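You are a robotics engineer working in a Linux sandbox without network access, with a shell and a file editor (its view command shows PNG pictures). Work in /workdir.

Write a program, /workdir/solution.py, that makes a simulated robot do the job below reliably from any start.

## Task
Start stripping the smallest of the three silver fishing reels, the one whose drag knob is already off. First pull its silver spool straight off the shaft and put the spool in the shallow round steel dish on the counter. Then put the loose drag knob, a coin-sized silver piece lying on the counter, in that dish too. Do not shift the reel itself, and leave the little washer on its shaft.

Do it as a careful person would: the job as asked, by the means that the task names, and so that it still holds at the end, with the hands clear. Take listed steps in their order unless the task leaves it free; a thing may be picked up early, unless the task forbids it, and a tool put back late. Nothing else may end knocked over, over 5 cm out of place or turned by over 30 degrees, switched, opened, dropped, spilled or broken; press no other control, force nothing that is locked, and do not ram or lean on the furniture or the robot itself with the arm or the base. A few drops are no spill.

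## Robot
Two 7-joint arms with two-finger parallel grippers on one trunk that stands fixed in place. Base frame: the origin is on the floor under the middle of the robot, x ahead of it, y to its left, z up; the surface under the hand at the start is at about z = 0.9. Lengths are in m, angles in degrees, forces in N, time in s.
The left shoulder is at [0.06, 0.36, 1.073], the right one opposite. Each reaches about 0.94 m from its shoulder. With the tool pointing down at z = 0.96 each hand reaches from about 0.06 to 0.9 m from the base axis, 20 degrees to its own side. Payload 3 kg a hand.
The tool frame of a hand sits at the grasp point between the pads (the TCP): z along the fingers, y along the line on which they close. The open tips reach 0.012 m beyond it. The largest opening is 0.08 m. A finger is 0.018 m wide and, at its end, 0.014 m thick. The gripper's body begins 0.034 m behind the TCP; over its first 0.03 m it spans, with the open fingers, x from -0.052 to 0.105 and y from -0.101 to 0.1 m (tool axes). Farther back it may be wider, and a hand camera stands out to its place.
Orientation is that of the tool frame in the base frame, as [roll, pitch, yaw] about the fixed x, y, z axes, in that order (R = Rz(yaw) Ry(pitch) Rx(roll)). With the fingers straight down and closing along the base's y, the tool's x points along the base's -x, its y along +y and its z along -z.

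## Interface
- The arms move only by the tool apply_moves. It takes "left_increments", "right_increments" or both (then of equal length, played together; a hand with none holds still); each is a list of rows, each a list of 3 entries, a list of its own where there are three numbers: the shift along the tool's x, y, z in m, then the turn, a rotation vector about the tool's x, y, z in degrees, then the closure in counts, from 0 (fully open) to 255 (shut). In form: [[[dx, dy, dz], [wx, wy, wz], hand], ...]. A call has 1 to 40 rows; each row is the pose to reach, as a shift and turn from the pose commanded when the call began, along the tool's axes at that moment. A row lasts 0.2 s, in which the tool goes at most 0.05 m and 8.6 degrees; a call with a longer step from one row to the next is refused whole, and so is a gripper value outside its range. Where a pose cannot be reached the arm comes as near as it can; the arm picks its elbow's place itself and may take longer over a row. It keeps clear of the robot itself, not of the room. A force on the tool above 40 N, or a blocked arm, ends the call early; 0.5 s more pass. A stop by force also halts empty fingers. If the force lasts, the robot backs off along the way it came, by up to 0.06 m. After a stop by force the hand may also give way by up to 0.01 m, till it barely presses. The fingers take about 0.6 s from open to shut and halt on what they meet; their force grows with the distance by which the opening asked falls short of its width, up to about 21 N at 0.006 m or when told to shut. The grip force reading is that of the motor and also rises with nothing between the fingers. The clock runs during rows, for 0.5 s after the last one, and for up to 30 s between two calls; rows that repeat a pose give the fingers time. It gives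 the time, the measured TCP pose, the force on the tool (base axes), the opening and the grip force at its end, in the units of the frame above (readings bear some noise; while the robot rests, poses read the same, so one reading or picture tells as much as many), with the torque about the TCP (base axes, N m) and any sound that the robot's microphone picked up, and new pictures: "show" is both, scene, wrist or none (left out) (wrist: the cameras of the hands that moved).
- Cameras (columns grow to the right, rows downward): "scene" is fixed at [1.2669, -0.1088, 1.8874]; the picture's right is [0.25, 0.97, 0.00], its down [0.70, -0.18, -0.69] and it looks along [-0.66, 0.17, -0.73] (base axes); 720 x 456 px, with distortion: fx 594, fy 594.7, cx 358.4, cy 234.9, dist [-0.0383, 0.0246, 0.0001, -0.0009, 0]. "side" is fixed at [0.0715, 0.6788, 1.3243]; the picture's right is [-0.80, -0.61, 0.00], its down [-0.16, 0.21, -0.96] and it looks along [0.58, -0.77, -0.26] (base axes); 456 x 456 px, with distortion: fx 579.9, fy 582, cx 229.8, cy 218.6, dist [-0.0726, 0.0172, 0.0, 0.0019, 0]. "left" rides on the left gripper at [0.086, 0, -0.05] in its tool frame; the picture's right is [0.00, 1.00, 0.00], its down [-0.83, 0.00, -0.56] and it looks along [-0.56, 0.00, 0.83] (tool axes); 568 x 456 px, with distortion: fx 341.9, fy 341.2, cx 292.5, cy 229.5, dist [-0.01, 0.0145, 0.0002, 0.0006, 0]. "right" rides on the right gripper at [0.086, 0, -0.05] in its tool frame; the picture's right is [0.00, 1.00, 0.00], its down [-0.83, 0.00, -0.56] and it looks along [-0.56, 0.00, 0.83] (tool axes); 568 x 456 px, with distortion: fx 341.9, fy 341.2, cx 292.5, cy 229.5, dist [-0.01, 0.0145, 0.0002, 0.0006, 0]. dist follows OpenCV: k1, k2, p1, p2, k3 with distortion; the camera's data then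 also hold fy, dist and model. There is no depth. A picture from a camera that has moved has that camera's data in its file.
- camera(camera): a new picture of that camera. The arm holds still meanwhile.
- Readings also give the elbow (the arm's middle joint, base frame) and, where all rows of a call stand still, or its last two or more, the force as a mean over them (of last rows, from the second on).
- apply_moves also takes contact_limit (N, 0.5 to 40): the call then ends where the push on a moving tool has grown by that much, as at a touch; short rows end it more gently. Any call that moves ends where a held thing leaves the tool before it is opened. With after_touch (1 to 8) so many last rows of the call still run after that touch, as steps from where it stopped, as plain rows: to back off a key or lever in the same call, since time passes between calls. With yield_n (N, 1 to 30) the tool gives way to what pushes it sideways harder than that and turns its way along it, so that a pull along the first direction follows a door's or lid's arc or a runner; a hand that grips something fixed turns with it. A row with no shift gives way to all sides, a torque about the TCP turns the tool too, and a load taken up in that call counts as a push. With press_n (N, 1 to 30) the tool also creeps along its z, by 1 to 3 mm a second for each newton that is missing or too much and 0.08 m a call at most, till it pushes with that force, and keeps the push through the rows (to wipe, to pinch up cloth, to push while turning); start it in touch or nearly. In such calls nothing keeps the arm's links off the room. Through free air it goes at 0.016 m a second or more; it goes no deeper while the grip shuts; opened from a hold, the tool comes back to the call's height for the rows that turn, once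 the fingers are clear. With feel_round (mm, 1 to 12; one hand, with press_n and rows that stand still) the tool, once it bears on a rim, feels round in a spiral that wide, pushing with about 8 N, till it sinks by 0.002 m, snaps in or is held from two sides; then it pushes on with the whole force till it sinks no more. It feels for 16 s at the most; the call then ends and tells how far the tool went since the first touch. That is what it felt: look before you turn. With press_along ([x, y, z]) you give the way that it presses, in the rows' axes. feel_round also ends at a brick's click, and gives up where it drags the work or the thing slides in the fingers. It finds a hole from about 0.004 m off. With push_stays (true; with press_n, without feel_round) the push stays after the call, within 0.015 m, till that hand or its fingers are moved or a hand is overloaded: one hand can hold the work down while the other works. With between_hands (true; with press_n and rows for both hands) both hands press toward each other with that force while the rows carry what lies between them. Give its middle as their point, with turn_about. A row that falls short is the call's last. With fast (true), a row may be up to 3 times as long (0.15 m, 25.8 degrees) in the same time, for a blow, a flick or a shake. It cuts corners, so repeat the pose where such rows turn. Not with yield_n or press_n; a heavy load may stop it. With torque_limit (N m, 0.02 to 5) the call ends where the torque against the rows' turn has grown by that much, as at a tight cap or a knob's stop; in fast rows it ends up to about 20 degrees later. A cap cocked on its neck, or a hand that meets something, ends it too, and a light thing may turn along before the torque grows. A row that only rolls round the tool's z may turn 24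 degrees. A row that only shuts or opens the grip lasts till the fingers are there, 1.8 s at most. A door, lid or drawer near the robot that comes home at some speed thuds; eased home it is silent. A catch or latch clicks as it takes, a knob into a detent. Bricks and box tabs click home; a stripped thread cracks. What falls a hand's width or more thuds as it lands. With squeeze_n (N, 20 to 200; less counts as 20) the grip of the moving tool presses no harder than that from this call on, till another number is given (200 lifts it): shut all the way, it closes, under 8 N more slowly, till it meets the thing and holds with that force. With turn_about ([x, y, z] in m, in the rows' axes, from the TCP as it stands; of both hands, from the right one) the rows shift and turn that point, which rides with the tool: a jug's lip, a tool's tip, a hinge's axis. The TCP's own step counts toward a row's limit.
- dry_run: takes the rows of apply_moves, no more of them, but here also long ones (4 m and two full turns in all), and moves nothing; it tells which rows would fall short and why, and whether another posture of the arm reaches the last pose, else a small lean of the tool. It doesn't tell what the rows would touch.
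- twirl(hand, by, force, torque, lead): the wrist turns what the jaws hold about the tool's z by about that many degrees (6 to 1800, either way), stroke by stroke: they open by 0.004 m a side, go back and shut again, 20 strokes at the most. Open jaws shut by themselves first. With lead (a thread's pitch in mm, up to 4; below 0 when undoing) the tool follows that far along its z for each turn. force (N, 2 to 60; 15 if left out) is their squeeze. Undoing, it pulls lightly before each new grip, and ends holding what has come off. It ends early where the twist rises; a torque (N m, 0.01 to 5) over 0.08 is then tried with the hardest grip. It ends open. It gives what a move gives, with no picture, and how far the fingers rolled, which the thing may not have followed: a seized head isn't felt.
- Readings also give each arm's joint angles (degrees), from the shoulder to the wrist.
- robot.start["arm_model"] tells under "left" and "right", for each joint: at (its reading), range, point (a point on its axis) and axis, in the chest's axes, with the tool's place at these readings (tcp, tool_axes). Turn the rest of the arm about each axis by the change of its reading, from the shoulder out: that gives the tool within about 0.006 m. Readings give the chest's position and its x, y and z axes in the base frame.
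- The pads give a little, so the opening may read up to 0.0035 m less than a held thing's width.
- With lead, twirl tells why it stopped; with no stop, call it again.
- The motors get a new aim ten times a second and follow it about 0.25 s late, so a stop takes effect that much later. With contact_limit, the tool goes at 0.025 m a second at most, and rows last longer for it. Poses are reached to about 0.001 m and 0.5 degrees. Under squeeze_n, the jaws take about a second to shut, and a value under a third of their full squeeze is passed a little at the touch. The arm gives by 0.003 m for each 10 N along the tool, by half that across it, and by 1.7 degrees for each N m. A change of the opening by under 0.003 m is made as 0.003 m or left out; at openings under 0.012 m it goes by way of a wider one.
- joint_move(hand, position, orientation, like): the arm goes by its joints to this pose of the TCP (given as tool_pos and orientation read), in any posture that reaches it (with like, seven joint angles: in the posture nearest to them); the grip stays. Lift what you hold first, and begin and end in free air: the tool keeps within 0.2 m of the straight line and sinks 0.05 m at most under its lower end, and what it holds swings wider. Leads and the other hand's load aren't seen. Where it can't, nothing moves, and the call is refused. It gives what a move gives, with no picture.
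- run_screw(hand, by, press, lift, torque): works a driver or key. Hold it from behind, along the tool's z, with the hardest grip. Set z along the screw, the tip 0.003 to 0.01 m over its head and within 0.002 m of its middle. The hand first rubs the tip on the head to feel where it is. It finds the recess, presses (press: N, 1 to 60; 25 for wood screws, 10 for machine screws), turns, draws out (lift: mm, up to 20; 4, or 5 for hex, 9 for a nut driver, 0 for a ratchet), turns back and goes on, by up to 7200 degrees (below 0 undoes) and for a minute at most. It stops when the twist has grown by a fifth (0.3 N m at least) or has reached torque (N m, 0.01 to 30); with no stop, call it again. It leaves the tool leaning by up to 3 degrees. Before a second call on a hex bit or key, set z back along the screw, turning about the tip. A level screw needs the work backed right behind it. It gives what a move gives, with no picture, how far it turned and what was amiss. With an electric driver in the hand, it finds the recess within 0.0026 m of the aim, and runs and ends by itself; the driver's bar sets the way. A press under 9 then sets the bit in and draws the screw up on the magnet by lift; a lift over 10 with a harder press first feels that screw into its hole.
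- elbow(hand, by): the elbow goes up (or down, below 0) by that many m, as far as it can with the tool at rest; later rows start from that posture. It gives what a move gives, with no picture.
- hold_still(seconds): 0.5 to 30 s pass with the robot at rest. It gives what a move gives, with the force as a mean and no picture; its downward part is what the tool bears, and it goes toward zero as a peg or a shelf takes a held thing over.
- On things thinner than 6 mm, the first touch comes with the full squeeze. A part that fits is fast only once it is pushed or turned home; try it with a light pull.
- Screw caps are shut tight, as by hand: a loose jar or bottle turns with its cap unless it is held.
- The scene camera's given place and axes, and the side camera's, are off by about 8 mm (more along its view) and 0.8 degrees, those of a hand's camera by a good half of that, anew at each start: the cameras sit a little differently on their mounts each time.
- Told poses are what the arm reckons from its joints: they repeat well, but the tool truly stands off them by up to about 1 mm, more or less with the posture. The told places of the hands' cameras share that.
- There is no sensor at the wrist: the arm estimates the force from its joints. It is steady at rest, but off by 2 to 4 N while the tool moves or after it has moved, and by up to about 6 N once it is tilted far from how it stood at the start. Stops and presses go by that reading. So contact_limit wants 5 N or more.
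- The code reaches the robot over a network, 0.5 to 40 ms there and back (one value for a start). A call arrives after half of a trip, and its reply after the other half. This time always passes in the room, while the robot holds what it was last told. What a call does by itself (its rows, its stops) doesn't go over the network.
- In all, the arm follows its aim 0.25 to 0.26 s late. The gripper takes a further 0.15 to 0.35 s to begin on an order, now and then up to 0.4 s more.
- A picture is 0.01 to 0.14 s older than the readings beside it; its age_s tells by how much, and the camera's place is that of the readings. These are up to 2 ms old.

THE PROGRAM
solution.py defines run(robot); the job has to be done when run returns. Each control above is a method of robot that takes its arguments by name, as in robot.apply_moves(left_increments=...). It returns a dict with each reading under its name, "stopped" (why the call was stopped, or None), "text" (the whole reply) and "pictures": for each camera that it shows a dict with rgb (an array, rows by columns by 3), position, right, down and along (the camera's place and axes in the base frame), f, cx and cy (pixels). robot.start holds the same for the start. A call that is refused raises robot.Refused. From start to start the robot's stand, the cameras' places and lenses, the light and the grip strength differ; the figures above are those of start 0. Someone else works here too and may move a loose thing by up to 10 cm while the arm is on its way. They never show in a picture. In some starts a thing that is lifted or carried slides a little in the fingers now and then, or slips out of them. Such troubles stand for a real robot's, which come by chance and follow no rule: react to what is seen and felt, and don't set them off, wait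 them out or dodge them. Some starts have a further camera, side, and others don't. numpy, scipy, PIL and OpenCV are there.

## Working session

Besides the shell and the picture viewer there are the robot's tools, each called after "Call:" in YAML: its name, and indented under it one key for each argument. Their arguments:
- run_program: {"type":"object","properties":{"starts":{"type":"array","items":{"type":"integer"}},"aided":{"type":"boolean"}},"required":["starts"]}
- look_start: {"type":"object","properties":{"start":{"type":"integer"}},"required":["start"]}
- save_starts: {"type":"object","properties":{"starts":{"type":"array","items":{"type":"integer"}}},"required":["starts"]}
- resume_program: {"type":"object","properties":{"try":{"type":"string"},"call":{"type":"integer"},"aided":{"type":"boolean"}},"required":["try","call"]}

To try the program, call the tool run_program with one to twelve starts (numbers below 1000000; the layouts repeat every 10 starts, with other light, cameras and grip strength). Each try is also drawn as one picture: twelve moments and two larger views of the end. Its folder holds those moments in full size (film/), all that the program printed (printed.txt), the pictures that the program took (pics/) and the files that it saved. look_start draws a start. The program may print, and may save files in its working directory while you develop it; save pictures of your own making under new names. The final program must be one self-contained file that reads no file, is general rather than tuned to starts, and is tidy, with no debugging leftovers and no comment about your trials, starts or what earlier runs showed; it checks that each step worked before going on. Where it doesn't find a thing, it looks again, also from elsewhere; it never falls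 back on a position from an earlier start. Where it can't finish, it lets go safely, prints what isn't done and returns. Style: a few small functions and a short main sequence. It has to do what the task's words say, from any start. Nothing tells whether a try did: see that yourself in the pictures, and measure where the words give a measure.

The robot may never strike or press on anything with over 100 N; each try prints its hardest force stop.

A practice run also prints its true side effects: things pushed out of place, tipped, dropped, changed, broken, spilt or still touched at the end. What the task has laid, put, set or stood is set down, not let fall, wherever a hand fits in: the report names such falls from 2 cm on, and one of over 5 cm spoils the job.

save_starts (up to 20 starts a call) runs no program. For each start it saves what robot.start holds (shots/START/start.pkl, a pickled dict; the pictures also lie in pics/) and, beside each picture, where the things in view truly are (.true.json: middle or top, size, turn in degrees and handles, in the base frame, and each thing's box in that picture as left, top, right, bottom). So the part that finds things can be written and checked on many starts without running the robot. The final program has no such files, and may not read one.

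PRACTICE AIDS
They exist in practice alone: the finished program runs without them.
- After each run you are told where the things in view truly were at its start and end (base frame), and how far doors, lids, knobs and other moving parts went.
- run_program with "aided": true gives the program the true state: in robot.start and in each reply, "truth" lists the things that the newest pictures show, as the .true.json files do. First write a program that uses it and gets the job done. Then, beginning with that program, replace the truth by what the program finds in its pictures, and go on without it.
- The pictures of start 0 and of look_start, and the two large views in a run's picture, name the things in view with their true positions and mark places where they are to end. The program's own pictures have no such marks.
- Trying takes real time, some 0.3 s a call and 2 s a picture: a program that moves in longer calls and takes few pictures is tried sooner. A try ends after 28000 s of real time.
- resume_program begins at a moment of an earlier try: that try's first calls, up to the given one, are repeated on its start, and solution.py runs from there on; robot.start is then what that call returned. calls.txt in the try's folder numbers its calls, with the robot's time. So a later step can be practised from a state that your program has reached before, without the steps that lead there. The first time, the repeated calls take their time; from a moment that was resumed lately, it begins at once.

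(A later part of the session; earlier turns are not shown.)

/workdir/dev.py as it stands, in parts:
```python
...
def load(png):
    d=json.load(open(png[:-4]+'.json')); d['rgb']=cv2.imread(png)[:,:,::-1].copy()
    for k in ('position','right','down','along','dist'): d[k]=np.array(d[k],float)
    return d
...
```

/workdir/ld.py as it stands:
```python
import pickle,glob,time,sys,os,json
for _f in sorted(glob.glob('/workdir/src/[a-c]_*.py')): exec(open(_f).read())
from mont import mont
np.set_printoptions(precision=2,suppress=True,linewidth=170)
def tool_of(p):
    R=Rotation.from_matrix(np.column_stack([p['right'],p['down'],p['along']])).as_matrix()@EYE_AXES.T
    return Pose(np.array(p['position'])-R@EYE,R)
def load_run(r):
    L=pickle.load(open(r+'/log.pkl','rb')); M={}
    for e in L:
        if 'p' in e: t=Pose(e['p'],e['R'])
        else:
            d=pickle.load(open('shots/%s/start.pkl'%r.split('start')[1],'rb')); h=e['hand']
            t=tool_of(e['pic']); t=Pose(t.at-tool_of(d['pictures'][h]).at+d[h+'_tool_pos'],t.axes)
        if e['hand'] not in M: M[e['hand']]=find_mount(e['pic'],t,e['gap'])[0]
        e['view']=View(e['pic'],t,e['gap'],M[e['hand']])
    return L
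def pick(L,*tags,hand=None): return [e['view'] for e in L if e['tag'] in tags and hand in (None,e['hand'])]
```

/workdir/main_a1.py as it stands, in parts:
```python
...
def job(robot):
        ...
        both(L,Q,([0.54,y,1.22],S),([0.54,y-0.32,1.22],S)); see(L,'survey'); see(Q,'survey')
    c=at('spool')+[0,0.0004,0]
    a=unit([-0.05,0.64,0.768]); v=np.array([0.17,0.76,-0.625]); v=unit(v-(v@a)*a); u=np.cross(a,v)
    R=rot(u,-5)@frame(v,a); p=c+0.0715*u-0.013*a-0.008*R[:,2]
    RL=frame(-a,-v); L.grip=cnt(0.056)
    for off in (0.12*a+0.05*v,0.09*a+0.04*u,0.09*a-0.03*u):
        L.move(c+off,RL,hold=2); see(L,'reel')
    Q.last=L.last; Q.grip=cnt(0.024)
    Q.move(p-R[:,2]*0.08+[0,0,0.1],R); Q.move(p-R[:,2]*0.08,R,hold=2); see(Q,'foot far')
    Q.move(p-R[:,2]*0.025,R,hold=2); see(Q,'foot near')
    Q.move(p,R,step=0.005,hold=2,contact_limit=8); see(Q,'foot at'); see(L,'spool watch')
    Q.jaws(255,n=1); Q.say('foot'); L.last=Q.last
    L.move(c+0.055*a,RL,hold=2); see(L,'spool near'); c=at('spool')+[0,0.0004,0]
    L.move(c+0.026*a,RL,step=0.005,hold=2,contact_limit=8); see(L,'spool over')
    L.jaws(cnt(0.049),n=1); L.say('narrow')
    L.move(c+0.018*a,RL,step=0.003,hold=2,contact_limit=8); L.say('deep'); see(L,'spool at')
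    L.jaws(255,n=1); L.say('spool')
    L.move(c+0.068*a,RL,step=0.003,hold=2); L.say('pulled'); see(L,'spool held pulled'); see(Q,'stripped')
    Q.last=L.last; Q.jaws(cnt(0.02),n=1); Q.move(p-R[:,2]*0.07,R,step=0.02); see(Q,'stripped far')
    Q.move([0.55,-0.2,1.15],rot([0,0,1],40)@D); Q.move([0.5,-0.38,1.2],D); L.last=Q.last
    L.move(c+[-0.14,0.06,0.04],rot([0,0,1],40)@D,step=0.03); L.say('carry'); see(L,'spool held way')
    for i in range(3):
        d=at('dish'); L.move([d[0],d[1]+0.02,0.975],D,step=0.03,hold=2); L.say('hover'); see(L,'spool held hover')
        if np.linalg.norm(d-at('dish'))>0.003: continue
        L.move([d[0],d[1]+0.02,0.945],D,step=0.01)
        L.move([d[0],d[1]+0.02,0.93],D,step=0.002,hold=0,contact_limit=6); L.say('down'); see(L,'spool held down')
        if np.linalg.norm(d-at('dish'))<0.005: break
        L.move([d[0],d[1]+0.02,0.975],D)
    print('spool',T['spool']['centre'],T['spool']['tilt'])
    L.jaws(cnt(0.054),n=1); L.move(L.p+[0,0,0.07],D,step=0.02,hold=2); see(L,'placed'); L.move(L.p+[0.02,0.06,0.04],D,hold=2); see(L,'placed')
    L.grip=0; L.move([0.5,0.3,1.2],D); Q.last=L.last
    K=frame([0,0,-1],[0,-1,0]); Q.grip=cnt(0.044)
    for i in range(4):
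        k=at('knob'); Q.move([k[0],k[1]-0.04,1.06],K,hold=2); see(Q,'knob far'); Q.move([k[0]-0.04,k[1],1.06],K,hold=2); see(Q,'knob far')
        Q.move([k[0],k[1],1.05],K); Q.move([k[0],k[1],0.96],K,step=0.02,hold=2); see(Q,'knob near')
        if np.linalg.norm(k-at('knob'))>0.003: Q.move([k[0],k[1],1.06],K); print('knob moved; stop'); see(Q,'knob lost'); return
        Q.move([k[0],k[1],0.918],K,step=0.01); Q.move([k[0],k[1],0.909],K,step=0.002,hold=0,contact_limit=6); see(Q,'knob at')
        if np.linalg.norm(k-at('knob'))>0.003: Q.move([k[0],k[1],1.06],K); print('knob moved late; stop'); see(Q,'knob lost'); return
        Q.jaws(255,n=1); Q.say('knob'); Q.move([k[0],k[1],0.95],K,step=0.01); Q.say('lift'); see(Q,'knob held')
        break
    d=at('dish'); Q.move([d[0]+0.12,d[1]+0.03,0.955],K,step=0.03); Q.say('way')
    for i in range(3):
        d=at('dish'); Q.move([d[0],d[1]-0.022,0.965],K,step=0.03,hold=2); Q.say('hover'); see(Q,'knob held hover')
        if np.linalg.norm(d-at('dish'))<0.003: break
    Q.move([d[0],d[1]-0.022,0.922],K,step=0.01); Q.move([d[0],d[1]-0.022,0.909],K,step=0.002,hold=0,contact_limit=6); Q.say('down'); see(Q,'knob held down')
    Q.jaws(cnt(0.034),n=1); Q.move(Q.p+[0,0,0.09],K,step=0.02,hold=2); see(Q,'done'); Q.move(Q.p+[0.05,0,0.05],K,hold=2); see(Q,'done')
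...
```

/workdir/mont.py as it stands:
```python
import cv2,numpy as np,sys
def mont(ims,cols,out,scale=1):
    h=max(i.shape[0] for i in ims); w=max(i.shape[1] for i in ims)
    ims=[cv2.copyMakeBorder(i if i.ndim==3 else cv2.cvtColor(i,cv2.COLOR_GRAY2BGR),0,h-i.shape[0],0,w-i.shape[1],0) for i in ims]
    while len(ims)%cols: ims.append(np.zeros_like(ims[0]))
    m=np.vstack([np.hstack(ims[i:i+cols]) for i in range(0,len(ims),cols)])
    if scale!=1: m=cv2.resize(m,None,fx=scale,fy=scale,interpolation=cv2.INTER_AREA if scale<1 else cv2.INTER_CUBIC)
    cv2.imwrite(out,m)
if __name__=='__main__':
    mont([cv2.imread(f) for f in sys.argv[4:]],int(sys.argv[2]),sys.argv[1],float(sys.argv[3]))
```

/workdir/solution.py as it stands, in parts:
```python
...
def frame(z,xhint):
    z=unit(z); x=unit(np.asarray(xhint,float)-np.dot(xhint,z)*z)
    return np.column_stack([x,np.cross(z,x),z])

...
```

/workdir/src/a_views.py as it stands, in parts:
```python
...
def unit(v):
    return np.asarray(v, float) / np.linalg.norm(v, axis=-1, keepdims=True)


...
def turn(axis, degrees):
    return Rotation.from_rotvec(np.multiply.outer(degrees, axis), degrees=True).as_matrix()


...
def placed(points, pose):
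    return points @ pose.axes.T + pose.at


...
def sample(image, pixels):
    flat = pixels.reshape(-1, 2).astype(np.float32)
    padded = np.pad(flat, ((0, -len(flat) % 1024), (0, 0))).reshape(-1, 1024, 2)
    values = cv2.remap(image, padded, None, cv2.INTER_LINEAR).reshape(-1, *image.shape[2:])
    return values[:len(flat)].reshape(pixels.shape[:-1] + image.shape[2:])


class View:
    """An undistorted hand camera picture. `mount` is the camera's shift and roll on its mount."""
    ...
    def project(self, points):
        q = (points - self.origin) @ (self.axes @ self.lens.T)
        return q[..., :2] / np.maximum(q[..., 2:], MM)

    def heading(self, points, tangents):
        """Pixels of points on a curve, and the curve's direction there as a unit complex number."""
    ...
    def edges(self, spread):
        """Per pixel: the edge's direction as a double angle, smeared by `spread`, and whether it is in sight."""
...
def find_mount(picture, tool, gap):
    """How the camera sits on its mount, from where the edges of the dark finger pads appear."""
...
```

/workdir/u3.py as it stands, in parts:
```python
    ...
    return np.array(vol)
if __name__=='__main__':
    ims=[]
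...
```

View /workdir/v/a.png

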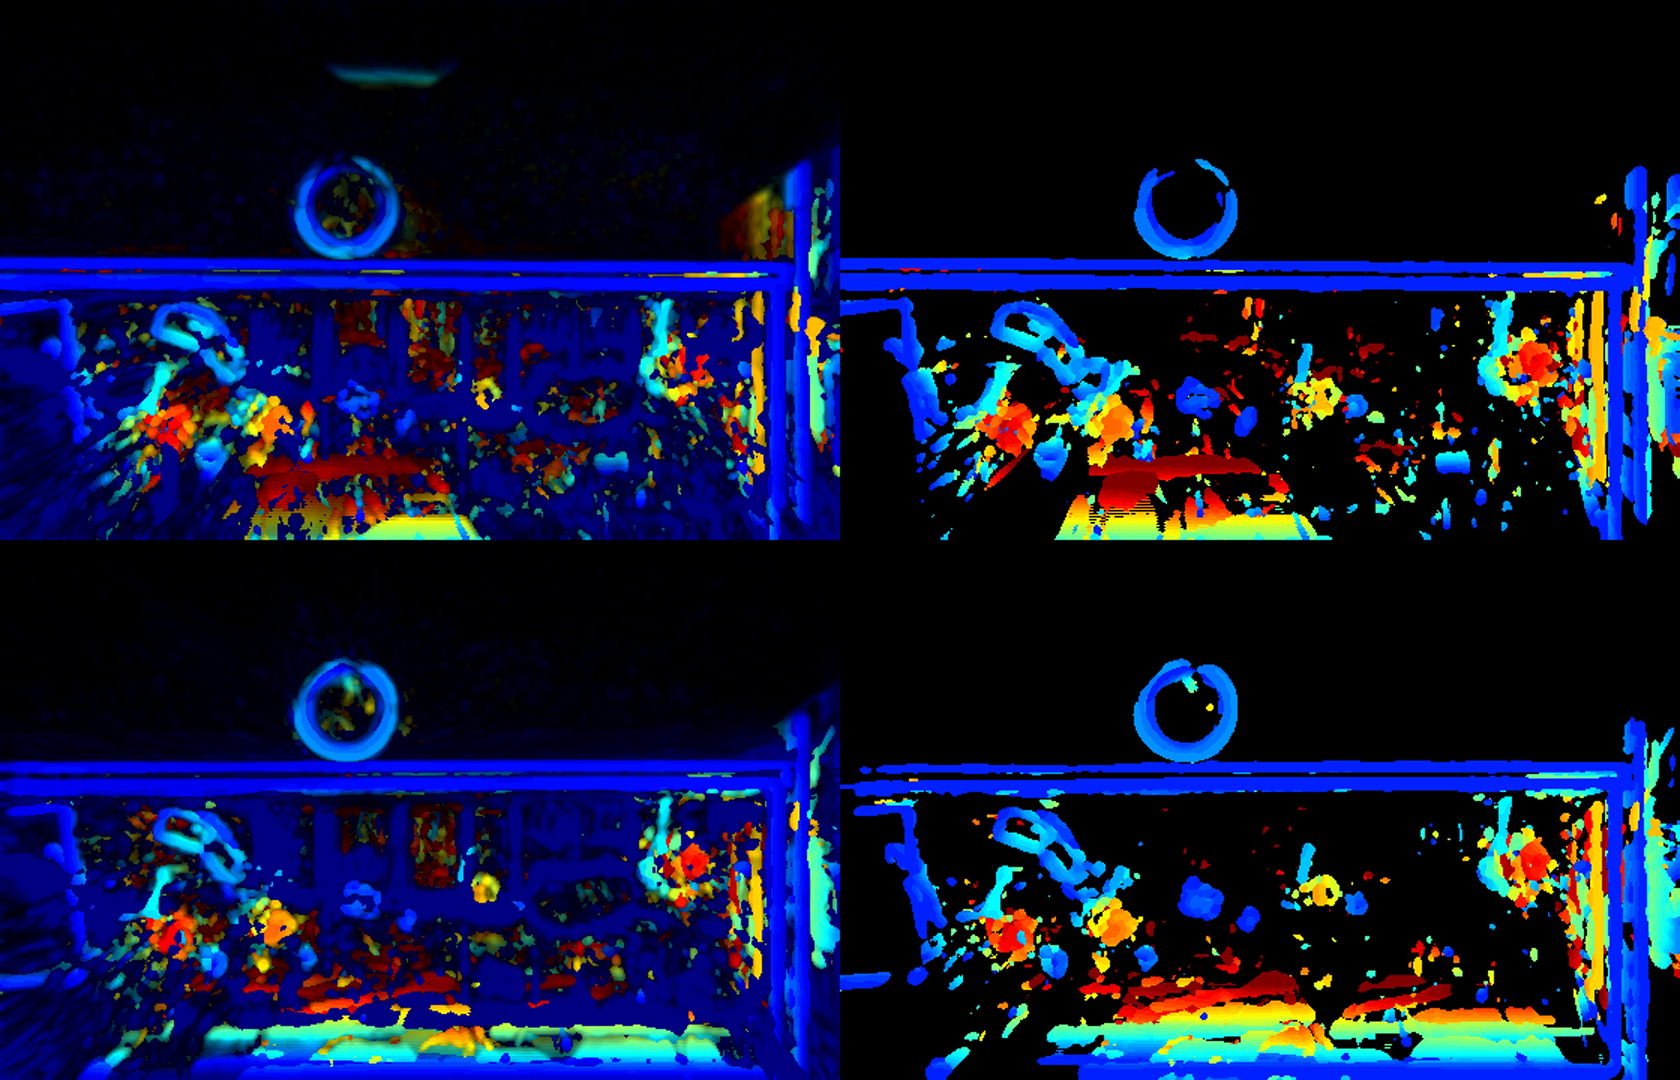

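View /workdir/v/b.png

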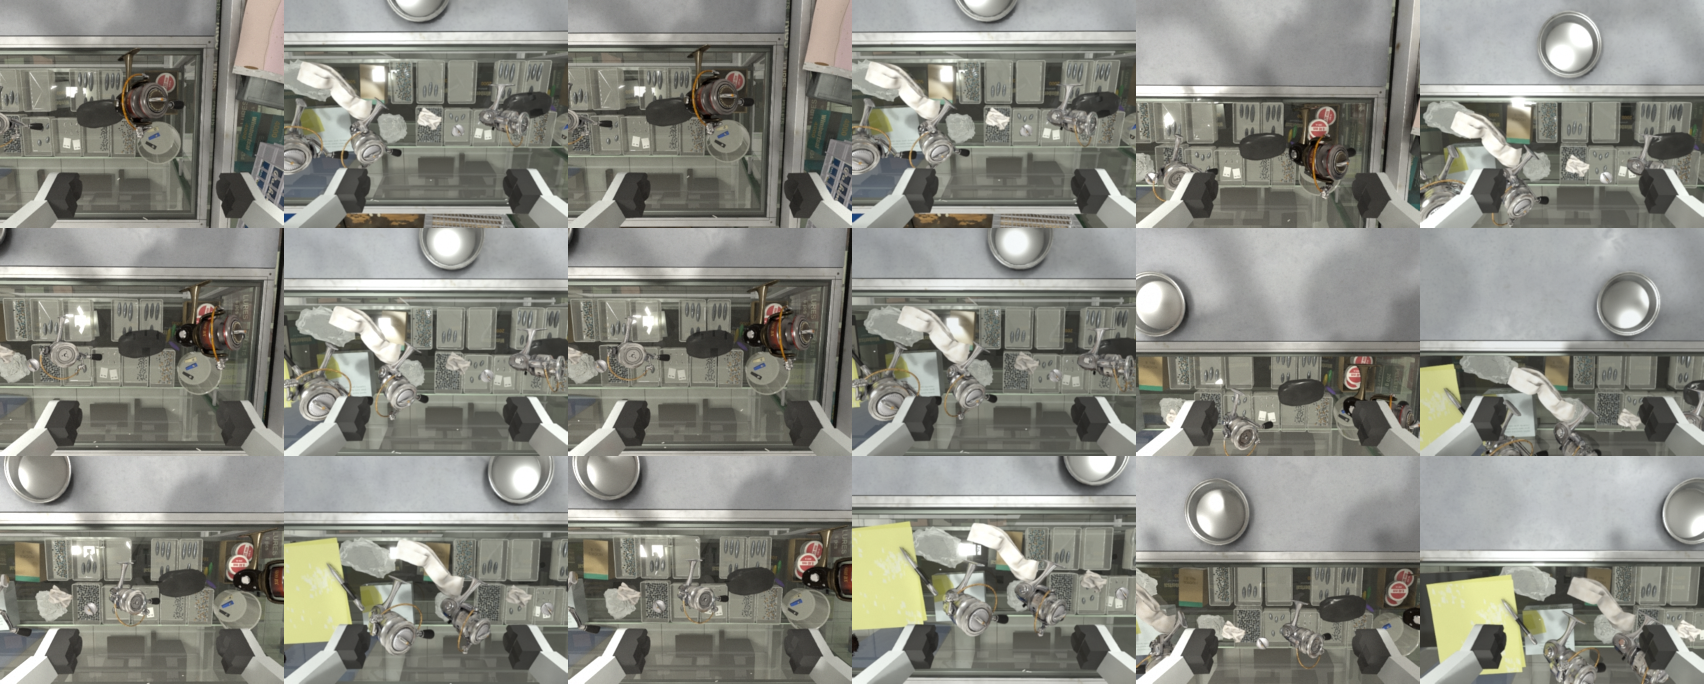

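```bash
cd /workdir && python3 -c "
import pickle
d=pickle.load(open('shots/0/start.pkl','rb'))
for h in ('left','right'): print(d['arm_model'][h]['range'])
print([k for k in d])"; sed -n 40,50p runs/008_start9/calls.txt
cat > src/d_arm.py <<'E'


# ---------------------------------------------------------------- arms

def upright(at, yaw=0.0, lean=0.0):
    """Fingers down; the camera on the robot's side at yaw 0; lean tips the fingers away from the camera."""
    return Pose(np.array(at, float), turn(Z, yaw) @ turn(Y, -lean) @ frame(-Z, -X))


def shifted(pose, by):
    return Pose(pose.at + by, pose.axes)


def between(a, b, pace):
    """Poses on the straight way from a to b, one for each row."""
    spin = Rotation.from_matrix(a.axes.T @ b.axes).as_rotvec(degrees=True)
    count = int(max(np.linalg.norm(b.at - a.at) / pace, np.linalg.norm(spin) / 8)) + 1
    return [Pose(a.at + (b.at - a.at) * t, a.axes @ turn(spin, t)) for t in np.arange(1, count + 1) / count]


class Arm:
    def __init__(self, robot, side):
        self.robot, self.side = robot, side
        self.sign = 1 if side == "left" else -1
        self.note(robot.start)
        self.closure = round(255 * max(0.0, 1 - self.gap / 0.08))
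        self.mount, _ = find_mount(self.picture(), self.pose, self.gap)

    def note(self, reply):
        axes = Rotation.from_euler("xyz", reply[self.side + "_orientation"], degrees=True).as_matrix()
        self.pose = Pose(np.array(reply[self.side + "_tool_pos"]), axes)
        self.gap = reply[self.side + "_finger_gap"]

    def picture(self):
        return self.robot.camera(camera=self.side)["pictures"][self.side]

    def look(self):
        return View(self.picture(), self.pose, self.gap, self.mount)

    def rows(self, poses):
        at, axes = self.pose
        return {self.side + "_increments": [
            [((p.at - at) @ axes).tolist(), Rotation.from_matrix(axes.T @ p.axes).as_rotvec(degrees=True).tolist(), self.closure]
            for p in poses]}

    def reaches(self, *poses):
        try:
            return "fall short" not in self.robot.dry_run(**self.rows(poses))["text"]
        except self.robot.Refused:
            return False

    def move(self, *poses, pace=0.04, **options):
        """Go straight from pose to pose. True if the hand got there and nothing stopped it."""
        way = [step for a, b in zip((self.pose,) + poses, poses) for step in between(a, b, pace)] + [poses[-1]]
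        for i in range(0, len(way), 40):
            reply = self.robot.apply_moves(**self.rows(way[i:i + 40]), **options)
            self.note(reply)
            if reply["stopped"]:
                return False
        return np.linalg.norm(self.pose.at - poses[-1].at) < 5 * MM

    def jaws(self, opening):
        self.closure = round(255 * (1 - opening / 0.08))
        self.note(self.robot.apply_moves(**self.rows([self.pose])))
        return self.gap
E
cat > devlog.py <<'E'

import pickle
LOG=[]; TAG=['start']
_pic=Arm.picture
def _picture(self):
    r=self.robot.camera(camera=self.side)
    LOG.append(dict(tag=TAG[0],hand=self.side,pic=r['pictures'][self.side],gap=self.gap,p=self.pose.at,R=self.pose.axes,all=r.get('truth')))
    return r['pictures'][self.side]
Arm.picture=_picture
def tag(t): TAG[0]=t
def dump(): pickle.dump(LOG,open('log.pkl','wb'))
NAMES={'reel':'small silver reel','spool':'small silver reel spool','knob':'small silver reel drag knob','dish':'parts dish'}
def true(k):
    for e in LOG[::-1]:
        for t in e['all'] or []:
            if t['name']==NAMES[k]: return t
E
cat > main_x7.py <<'E'
def run(robot):
    L,Q=Arm(robot,'left'),Arm(robot,'right')
    L.move(shifted(L.pose,0.12*Z)); L.jaws(0.08); Q.jaws(0.08)
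    tag('survey')
    for a in (L,Q):
        other=Q if a is L else L
        other.move(upright([0.45,0.42*other.sign,1.2]))
        for i in range(10):
            x=[0.46,0.58,0.68,0.52,0.63][i%5]; y=a.sign*(0.34-i*0.04)
            ok=a.move(upright([x,y,1.17],-90*a.sign,-15)); a.look()
            if not ok: print('short',a.side,i,a.pose.at)
    Q.move(upright([0.45,-0.42,1.2]))
    t=true('spool'); print(t); c=np.array(t['centre']); tag('spool')
    for yaw,h in ((0,0.16),(-60,0.16),(-110,0.16),(60,0.16),(60,0.08),(0,0.08),(-60,0.08)):
        p=upright(c+h*Z,yaw,-10); L.move(p); L.look()
    dump()
E
cat src/a_*.py src/d_arm.py devlog.py main_x7.py > solution.py
```

```text
[[-164.0, 164.0], [-99.0, 99.0], [-164.0, 164.0], [6.0, 174.0], [-164.0, 164.0], [-33.0, 179.0], [-209.0, 119.0]]
[[-164.0, 164.0], [-99.0, 99.0], [-164.0, 164.0], [6.0, 174.0], [-164.0, 164.0], [-33.0, 179.0], [-209.0, 119.0]]
['stopped', 'text', 'time_s', 'left_tool_pos', 'left_orientation', 'left_contact_force', 'left_ft_torque', 'left_finger_gap', 'left_grip_force', 'left_joint angles', 'left_elbow', 'right_tool_pos', 'right_orientation', 'right_contact_force', 'right_ft_torque', 'right_finger_gap', 'right_grip_force', 'right_joint angles', 'right_elbow', 'chest position', 'chest axes', 'pictures', 'arm_model']
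40 42.4 s apply_moves
41 44.8 s apply_moves
42 44.8 s camera
43 46.0 s apply_moves
44 46.1 s camera
45 49.8 s apply_moves
46 52.0 s apply_moves
47 52.0 s camera
48 53.4 s apply_moves
49 55.1 s apply_moves
50 55.2 s camera
```

Call:
resume_program:
  try: "008_start9"
  call: 44
  aided: true

```text
start 9: the program ran to its end; ended at 114 s after 62 calls; force stops 0; side effects: none; picture: runs/010_start9/film.png
truly, at the start (base frame, m): small silver reel middle [0.644, 0.064, 0.938], turned -103.0 degrees; small silver reel spool middle [0.672, 0.08, 0.962], turned -103.0 degrees; parts dish middle [0.423, -0.1, 0.911], turned -90.0 degrees; small silver reel drag knob middle [0.707, -0.015, 0.906], turned -90.0 degrees; bronze reel bail middle [0.651, 0.348, 1.0], turned to -0.0 degrees (shut 0.0, open 118.0); bronze reel drag knob middle [0.628, 0.377, 1.002], turned -93.0 degrees; bronze reel spool middle [0.632, 0.359, 0.98], turned -93.0 degrees; bronze reel rotor middle [0.636, 0.344, 0.96], turned to -0.0 degrees (shut 0.0, open 360.0); medium silver reel drag knob middle [0.723, -0.181, 0.99], turned -129.0 degrees; bronze reel anti-reverse switch middle [0.664, 0.327, 0.944], turned to -22.0 degrees (shut -22.0, open 22.0); large silver reel bail middle [0.698, -0.34, 0.996], turned to -0.0 degrees (shut 0.0, open 118.0); medium silver reel spool middle [0.716, -0.196, 0.97], turned -129.0 degrees; large silver reel drag knob middle [0.727, -0.316, 1.005], turned -115.0 degrees; bronze reel middle [0.598, 0.332, 0.949], turned -93.0 degrees; medium silver reel bail middle [0.738, -0.208, 0.979], turned to -0.0 degrees (shut 0.0, open 118.0); medium silver reel rotor middle [0.711, -0.209, 0.953], turned to -0.0 degrees (shut 0.0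, open 360.0)
truly, at the end (base frame, m): small silver reel middle [0.643, 0.063, 0.938], turned -104.0 degrees; small silver reel spool middle [0.51, 0.092, 0.922], turned -145.0 degrees; parts dish middle [0.423, -0.1, 0.911], turned -90.0 degrees; small silver reel drag knob middle [0.707, -0.015, 0.906], turned -90.0 degrees; small silver reel washer middle [0.67, 0.077, 0.96], turned -104.0 degrees; small silver reel rotor middle [0.671, 0.066, 0.946], turned to -3.3 degrees (shut 0.0, open 360.0); small silver reel bail middle [0.69, 0.091, 0.958], turned to -0.0 degrees (shut 0.0, open 118.0); small silver reel crank middle [0.676, 0.083, 0.913], turned to -0.6 degrees (shut 0.0, open 360.0); small silver reel grip middle [0.686, 0.125, 0.913], turned to 2.7 degrees (shut 0.0, open 360.0); torn tissue scrap middle [0.682, -0.079, 0.906], its own corners [[0.654, -0.092, 0.902], [0.689, -0.105, 0.9], [0.698, -0.074, 0.902], [0.679, -0.052, 0.9]], 64% lying open; bronze reel middle [0.598, 0.332, 0.949], turned -93.0 degrees; bronze reel rotor middle [0.636, 0.344, 0.96], turned to -0.0 degrees (shut 0.0, open 360.0); bronze reel anti-reverse switch middle [0.664, 0.327, 0.944], turned to -22.0 degrees (shut -22.0, open 22.0); bronze reel bail middle [0.651, 0.348, 1.0], turned to -0.0 degrees (shut 0.0, open 118.0); bronze reel spool middle [0.632, 0.359, 0.98], turned -93.0 degrees; 47 g barrel sinker middle [0.572, 0.146, 0.709], turned -92.0 degrees
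truly, parts that move: bronze reel bail turns from 0 (shut) to 118 (open) degrees: -0 at the start, -0 to -0 on the way, -0 at the end; bronze reel rotor turns from 0 (shut) to 360 (open) degrees: -0 at the start, -0 to -0 on the way, -0 at the end; bronze reel anti-reverse switch turns from -22 (shut) to 22 (open) degrees: -22 at the start, -22 to -22 on the way, -22 at the end; large silver reel bail turns from 0 (shut) to 118 (open) degrees: -0 at the start, -0 to -0 on the way, -0 at the end; medium silver reel bail turns from 0 (shut) to 118 (open) degrees: -0 at the start, -0 to -0 on the way, -0 at the end; medium silver reel rotor turns from 0 (shut) to 360 (open) degrees: -0 at the start, -0 to -0 on the way, -0 at the end; small silver reel rotor turns from 0 (shut) to 360 (open) degrees: -0 at the start, -3.3 to 0.3 on the way, -3.3 at the end; bronze reel crank turns from 0 (shut) to 360 (open) degrees: -0 at the start, -0 to -0 on the way, -0 at the end
{'name': 'small silver reel spool', 'centre': [0.51, 0.092, 0.922], 'size': [0.045, 0.044, 0.038], 'yaw': -145.0, 'tilt': 92, 'foot_top_z': [0.899, 0.945]}
```

```bash
cd /workdir && cat > src/c_relief.py <<'E'


# ---------------------------------------------------------------- what stands on the counter

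def detail(view):
    """Fine texture at half size with even contrast, and whether it is in sight."""
    fine = cv2.GaussianBlur(view.light, (0, 0), 1.0) - cv2.GaussianBlur(view.light, (0, 0), 3.5)
    fine *= view.clear / np.sqrt(cv2.GaussianBlur(fine * fine, (0, 0), 5) + 0.02 ** 2)
    return fine[::2, ::2].copy()


def depth_points(view, others, details):
    """The points that one picture shows, by sweeping a level plane until the other pictures agree."""
    def to_pixels(v, level):
        return np.diag([0.5, 0.5, 1]) @ v.lens @ v.axes.T @ np.column_stack([X, Y, level * Z - v.origin])

    own = details[view]
    levels = view.origin[2] - 1 / np.linspace(1 / 0.12, 1 / 1.3, 130)
    scores = np.zeros((len(levels),) + own.shape, np.float32)
    for score, level in zip(scores, levels):
        back = np.linalg.inv(to_pixels(view, level))
        for other in others:
            score += cv2.warpPerspective(details[other], to_pixels(other, level) @ back, own.shape[::-1],
                                         flags=cv2.INTER_LINEAR | cv2.WARP_INVERSE_MAP)
        score[:] = cv2.GaussianBlur(score * own, (0, 0), 2.0) / len(others)
    rows, columns = np.nonzero(scores.max(0) > 0.2)
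    rays = np.column_stack([2 * columns, 2 * rows, np.ones(len(rows))]) @ np.linalg.inv(view.lens).T @ view.axes.T
    return view.origin + rays * ((levels[scores.argmax(0)[rows, columns]] - view.origin[2]) / rays[:, 2])[:, None]


def relief(views):
    """Points above the counter on which at least three pictures agree."""
    details = {view: detail(view) for view in views}
    cell, low = 4 * MM, np.append(AREA[0], COUNTER - 0.02)
    votes = np.zeros(((np.append(AREA[1], COUNTER + 0.2) - low) / cell).astype(int))
    for view in views:
        others = sorted(views, key=lambda v: np.linalg.norm(v.origin - view.origin))[1:6]
        cells = ((depth_points(view, others, details) - low) // cell).astype(int)
        mine = np.zeros(votes.shape, bool)
        mine[tuple(cells[((cells >= 0) & (cells < votes.shape)).all(1)].T)] = True
        mine[..., 1:] |= mine[..., :-1]
        votes += mine
    return votes, low, cell
E
cat > u5.py <<'E'
from ld import *
ims=[]
for r in sys.argv[1:]:
    L=load_run(r); V=pick(L,'survey'); t=time.time()
    votes,low,cell=relief(V); print(time.time()-t)
    for k in (2,3):
        h=((votes>=k)*(np.arange(votes.shape[2])+0.0)*cell).max(2)+low[2]
        col=cv2.applyColorMap(np.clip((h-0.88)/0.15*255,0,255).astype(np.uint8),cv2.COLORMAP_JET)
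        ims.append(cv2.resize(col*(h>0.881)[...,None],None,fx=3,fy=3,interpolation=0))
mont(ims,2,'v/a.png')
E
python3 u5.py runs/010_start9 runs/009_start18; python3 - <<'E'
from ld import *
L=load_run('runs/010_start9')
a=[cv2.resize(v.rgb[:,:,::-1],None,fx=.5,fy=.5,interpolation=cv2.INTER_AREA) for v in pick(L,'survey')[::2]]
b=[]
for v in pick(L,'spool')+pick(L,'survey')[5:6]:
    u,w=v.project(np.array([0.51,0.092,0.922])).astype(int); b.append(cv2.resize(cv2.getRectSubPix(v.rgb[:,:,::-1].copy(),(142,114),(int(u),int(w))),None,fx=2,fy=2,interpolation=cv2.INTER_CUBIC))
mont(a+b,6,'v/b.png')
E
```

```text
6.154134750366211
5.62600564956665
```

View /workdir/v/a.png

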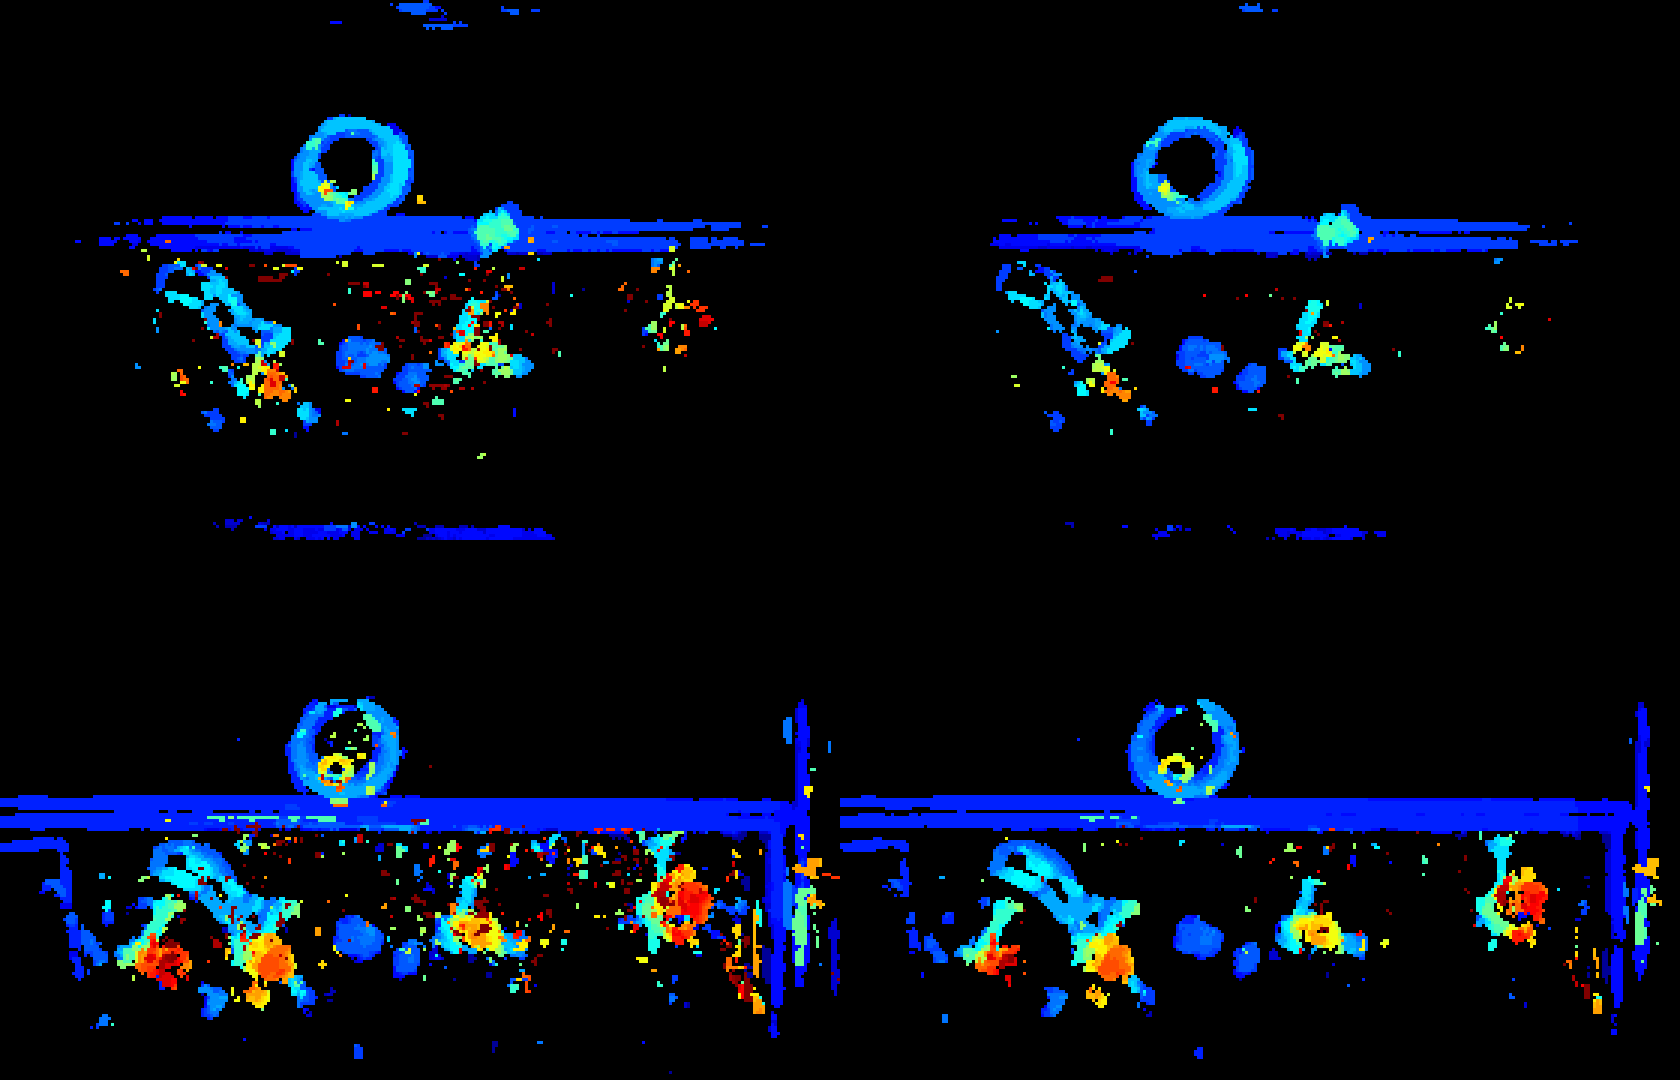

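View /workdir/v/b.png

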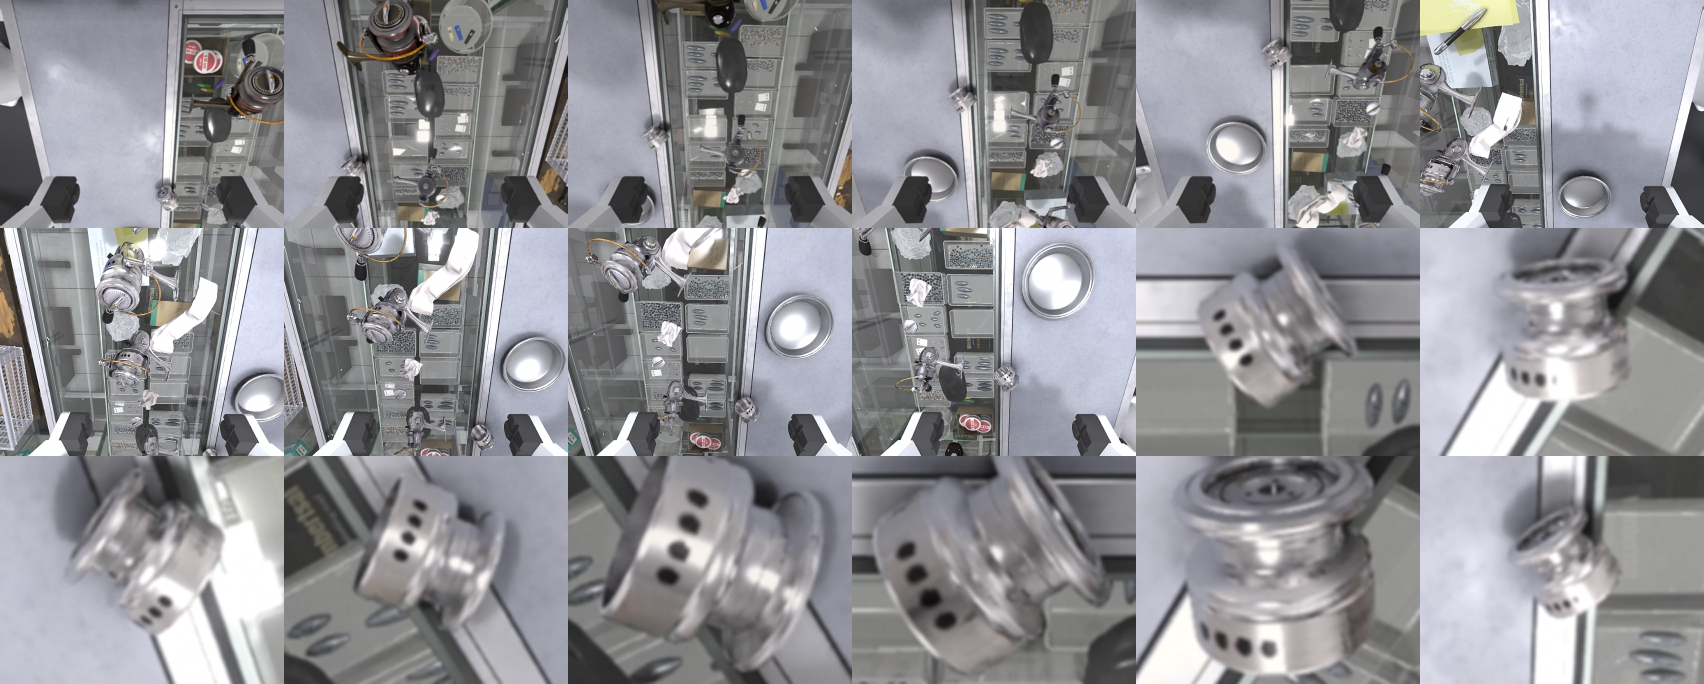

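```bash
cd /workdir && cat > u6.py <<'E'
from ld import *
def tr(e,name):
    for t in e['all'] or []:
        if t['name']==name: return t
def evid(items,rs,hs,mode):
    t=np.linspace(0,2*np.pi,48,endpoint=False); rad=np.c_[np.cos(t),np.sin(t),0*t]; tan=np.cross(Z,rad); S=N=0
    for v,pose in items:
        P=placed(rs[None,:,None,None]*rad+hs[:,None,None,None]*Z,pose); T=np.broadcast_to(tan@pose.axes.T,P.shape)
        e=unit(v.origin-pose.at)@pose.axes
        w={'side':rad@e>0.05,'top':np.ones(48)*(e[2]>0.3),'far':(rad@e<0)*(e[2]>0.3)}[mode]*1.0
        uv,a=v.heading(P,T); a=a*a; f=sample(v.edges(0),uv)
        S=S+((f[...,0]*a.real+f[...,1]*a.imag)*w).sum(-1); N=N+(f[...,2]*w).sum(-1)
    return S/np.maximum(N,1)
def plot(e,rs,hs,S=4):
    im=cv2.applyColorMap(np.clip(e[::-1]/0.9*255,0,255).astype(np.uint8),cv2.COLORMAP_TURBO)
    im=cv2.resize(im,None,fx=S,fy=S,interpolation=0)
    for i,r in enumerate(rs):
        if abs(r*1e3/5-round(r*1e3/5))<1e-3: cv2.putText(im,'%d'%round(r*1e3),(i*S,12),0,0.4,(255,255,255)); im[14::4,i*S+2]=255
    for i,h in enumerate(hs[::-1]):
        if abs(h*1e3/5-round(h*1e3/5))<1e-3: cv2.putText(im,'%d'%round(h*1e3),(0,i*S),0,0.4,(255,255,255)); im[i*S+2,::4]=255
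    return im
def peaks(e,rs,hs,n=8):
    m=(e==cv2.dilate(e,np.ones((7,7)))); i,j=np.nonzero(m); o=np.argsort(-e[i,j])[:n]
    return ' '.join(f'({rs[j[k]]*1e3:.1f},{hs[i[k]]*1e3:.1f}):{e[i[k],j[k]]:.2f}' for k in o)
A=unit([-0.05,0.639,0.767]); Vv=unit(np.cross(np.cross(A,[0.17,0.762,-0.624]),A)); REELAX=np.column_stack([np.cross(A,Vv),Vv,A])
def shift_of(r):
    n=int(r.split('start')[1])%10; return np.array([[0,0,0],[.05,.05,0],[.05,0,0]])[[0,1,2,0,1,2,0,1,2,0][n]]
if __name__=='__main__':
    sp=[];kn=[];di=[]
    for r in sorted(glob.glob('runs/00[78]*')):
        for e in load_run(r):
            v=e['view']; T=e['truth']
            if e['tag'] in('reel','foot far'): sp.append((v,Pose(np.array([0.672,0.0805,0.962])+shift_of(r),REELAX)))
            if e['tag'] in('placed','done') and T['spool']['tilt']<2 and 'spool' in e['seen']: sp.append((v,Pose(np.array(T['spool']['centre']),np.eye(3))))
            if e['tag'] in('knob far','knob near'): kn.append((v,Pose(np.array([.707,-.015,.9])+shift_of(r),np.eye(3))))
            if e['tag'] in('placed','spool held hover','knob held hover','survey'): di.append((v,Pose(np.r_[T['dish']['centre'][:2],.9],np.eye(3))))
    az=np.radians(125); ly=[(v,Pose(np.array([0.51,0.092,0.9222]),frame([np.cos(az),np.sin(az),-0.03],Z))) for v in pick(load_run('runs/010_start9'),'spool')]
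    rs=np.arange(1,27,0.25)*1e-3; hs=np.arange(-22,22,0.25)*1e-3; ims=[]
    for it,mode in ((sp,'side'),(ly,'side'),(sp,'far')):
        e=evid(it,rs,hs,mode); ims.append(plot(e,rs,hs)); print(mode,peaks(e,rs,hs))
    rs=np.arange(6,18,0.125)*1e-3; hs=np.arange(-2,8,0.125)*1e-3; k=[]
    for mode in ('side','far'):
        e=evid(kn,rs,hs,mode); k.append(plot(e,rs,hs)); print('knob',mode,peaks(e,rs,hs,4))
    ims.append(np.vstack(k))
    rs=np.arange(44,68,0.25)*1e-3; hs=np.arange(-2,24,0.25)*1e-3
    e=evid(di,rs,hs,'top'); ims.append(plot(e,rs,hs)); print('dish',peaks(e,rs,hs,4))
    mont(ims,5,'v/a.png',0.85)
E
python3 u6.py
```

```text
side (11.2,15.5):0.71 (2.8,14.8):0.66 (15.5,18.0):0.53 (21.5,-1.5):0.51 (21.8,13.8):0.48 (22.0,15.2):0.48 (22.0,17.2):0.46 (15.0,13.5):0.41
side (1.8,21.8):0.48 (3.0,21.8):0.47 (11.5,21.8):0.46 (8.8,20.8):0.45 (4.8,19.5):0.38 (5.8,16.5):0.34 (1.0,-0.5):0.34 (3.0,18.5):0.34
far (15.5,16.0):0.68 (14.8,17.2):0.68 (11.2,14.8):0.58 (10.8,17.5):0.57 (11.2,20.5):0.57 (21.8,16.8):0.53 (3.3,14.5):0.49 (17.2,10.0):0.48
knob side (14.0,3.4):0.68 (13.6,2.3):0.68 (8.1,7.9):-0.03 (11.4,6.4):-0.04
knob far (14.0,2.6):0.35 (14.5,1.1):0.34 (13.6,4.2):0.33 (15.1,-1.0):0.30
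dish (63.0,18.2):0.63 (56.5,18.2):0.61 (49.2,2.5):0.53 (56.5,23.0):0.52
```

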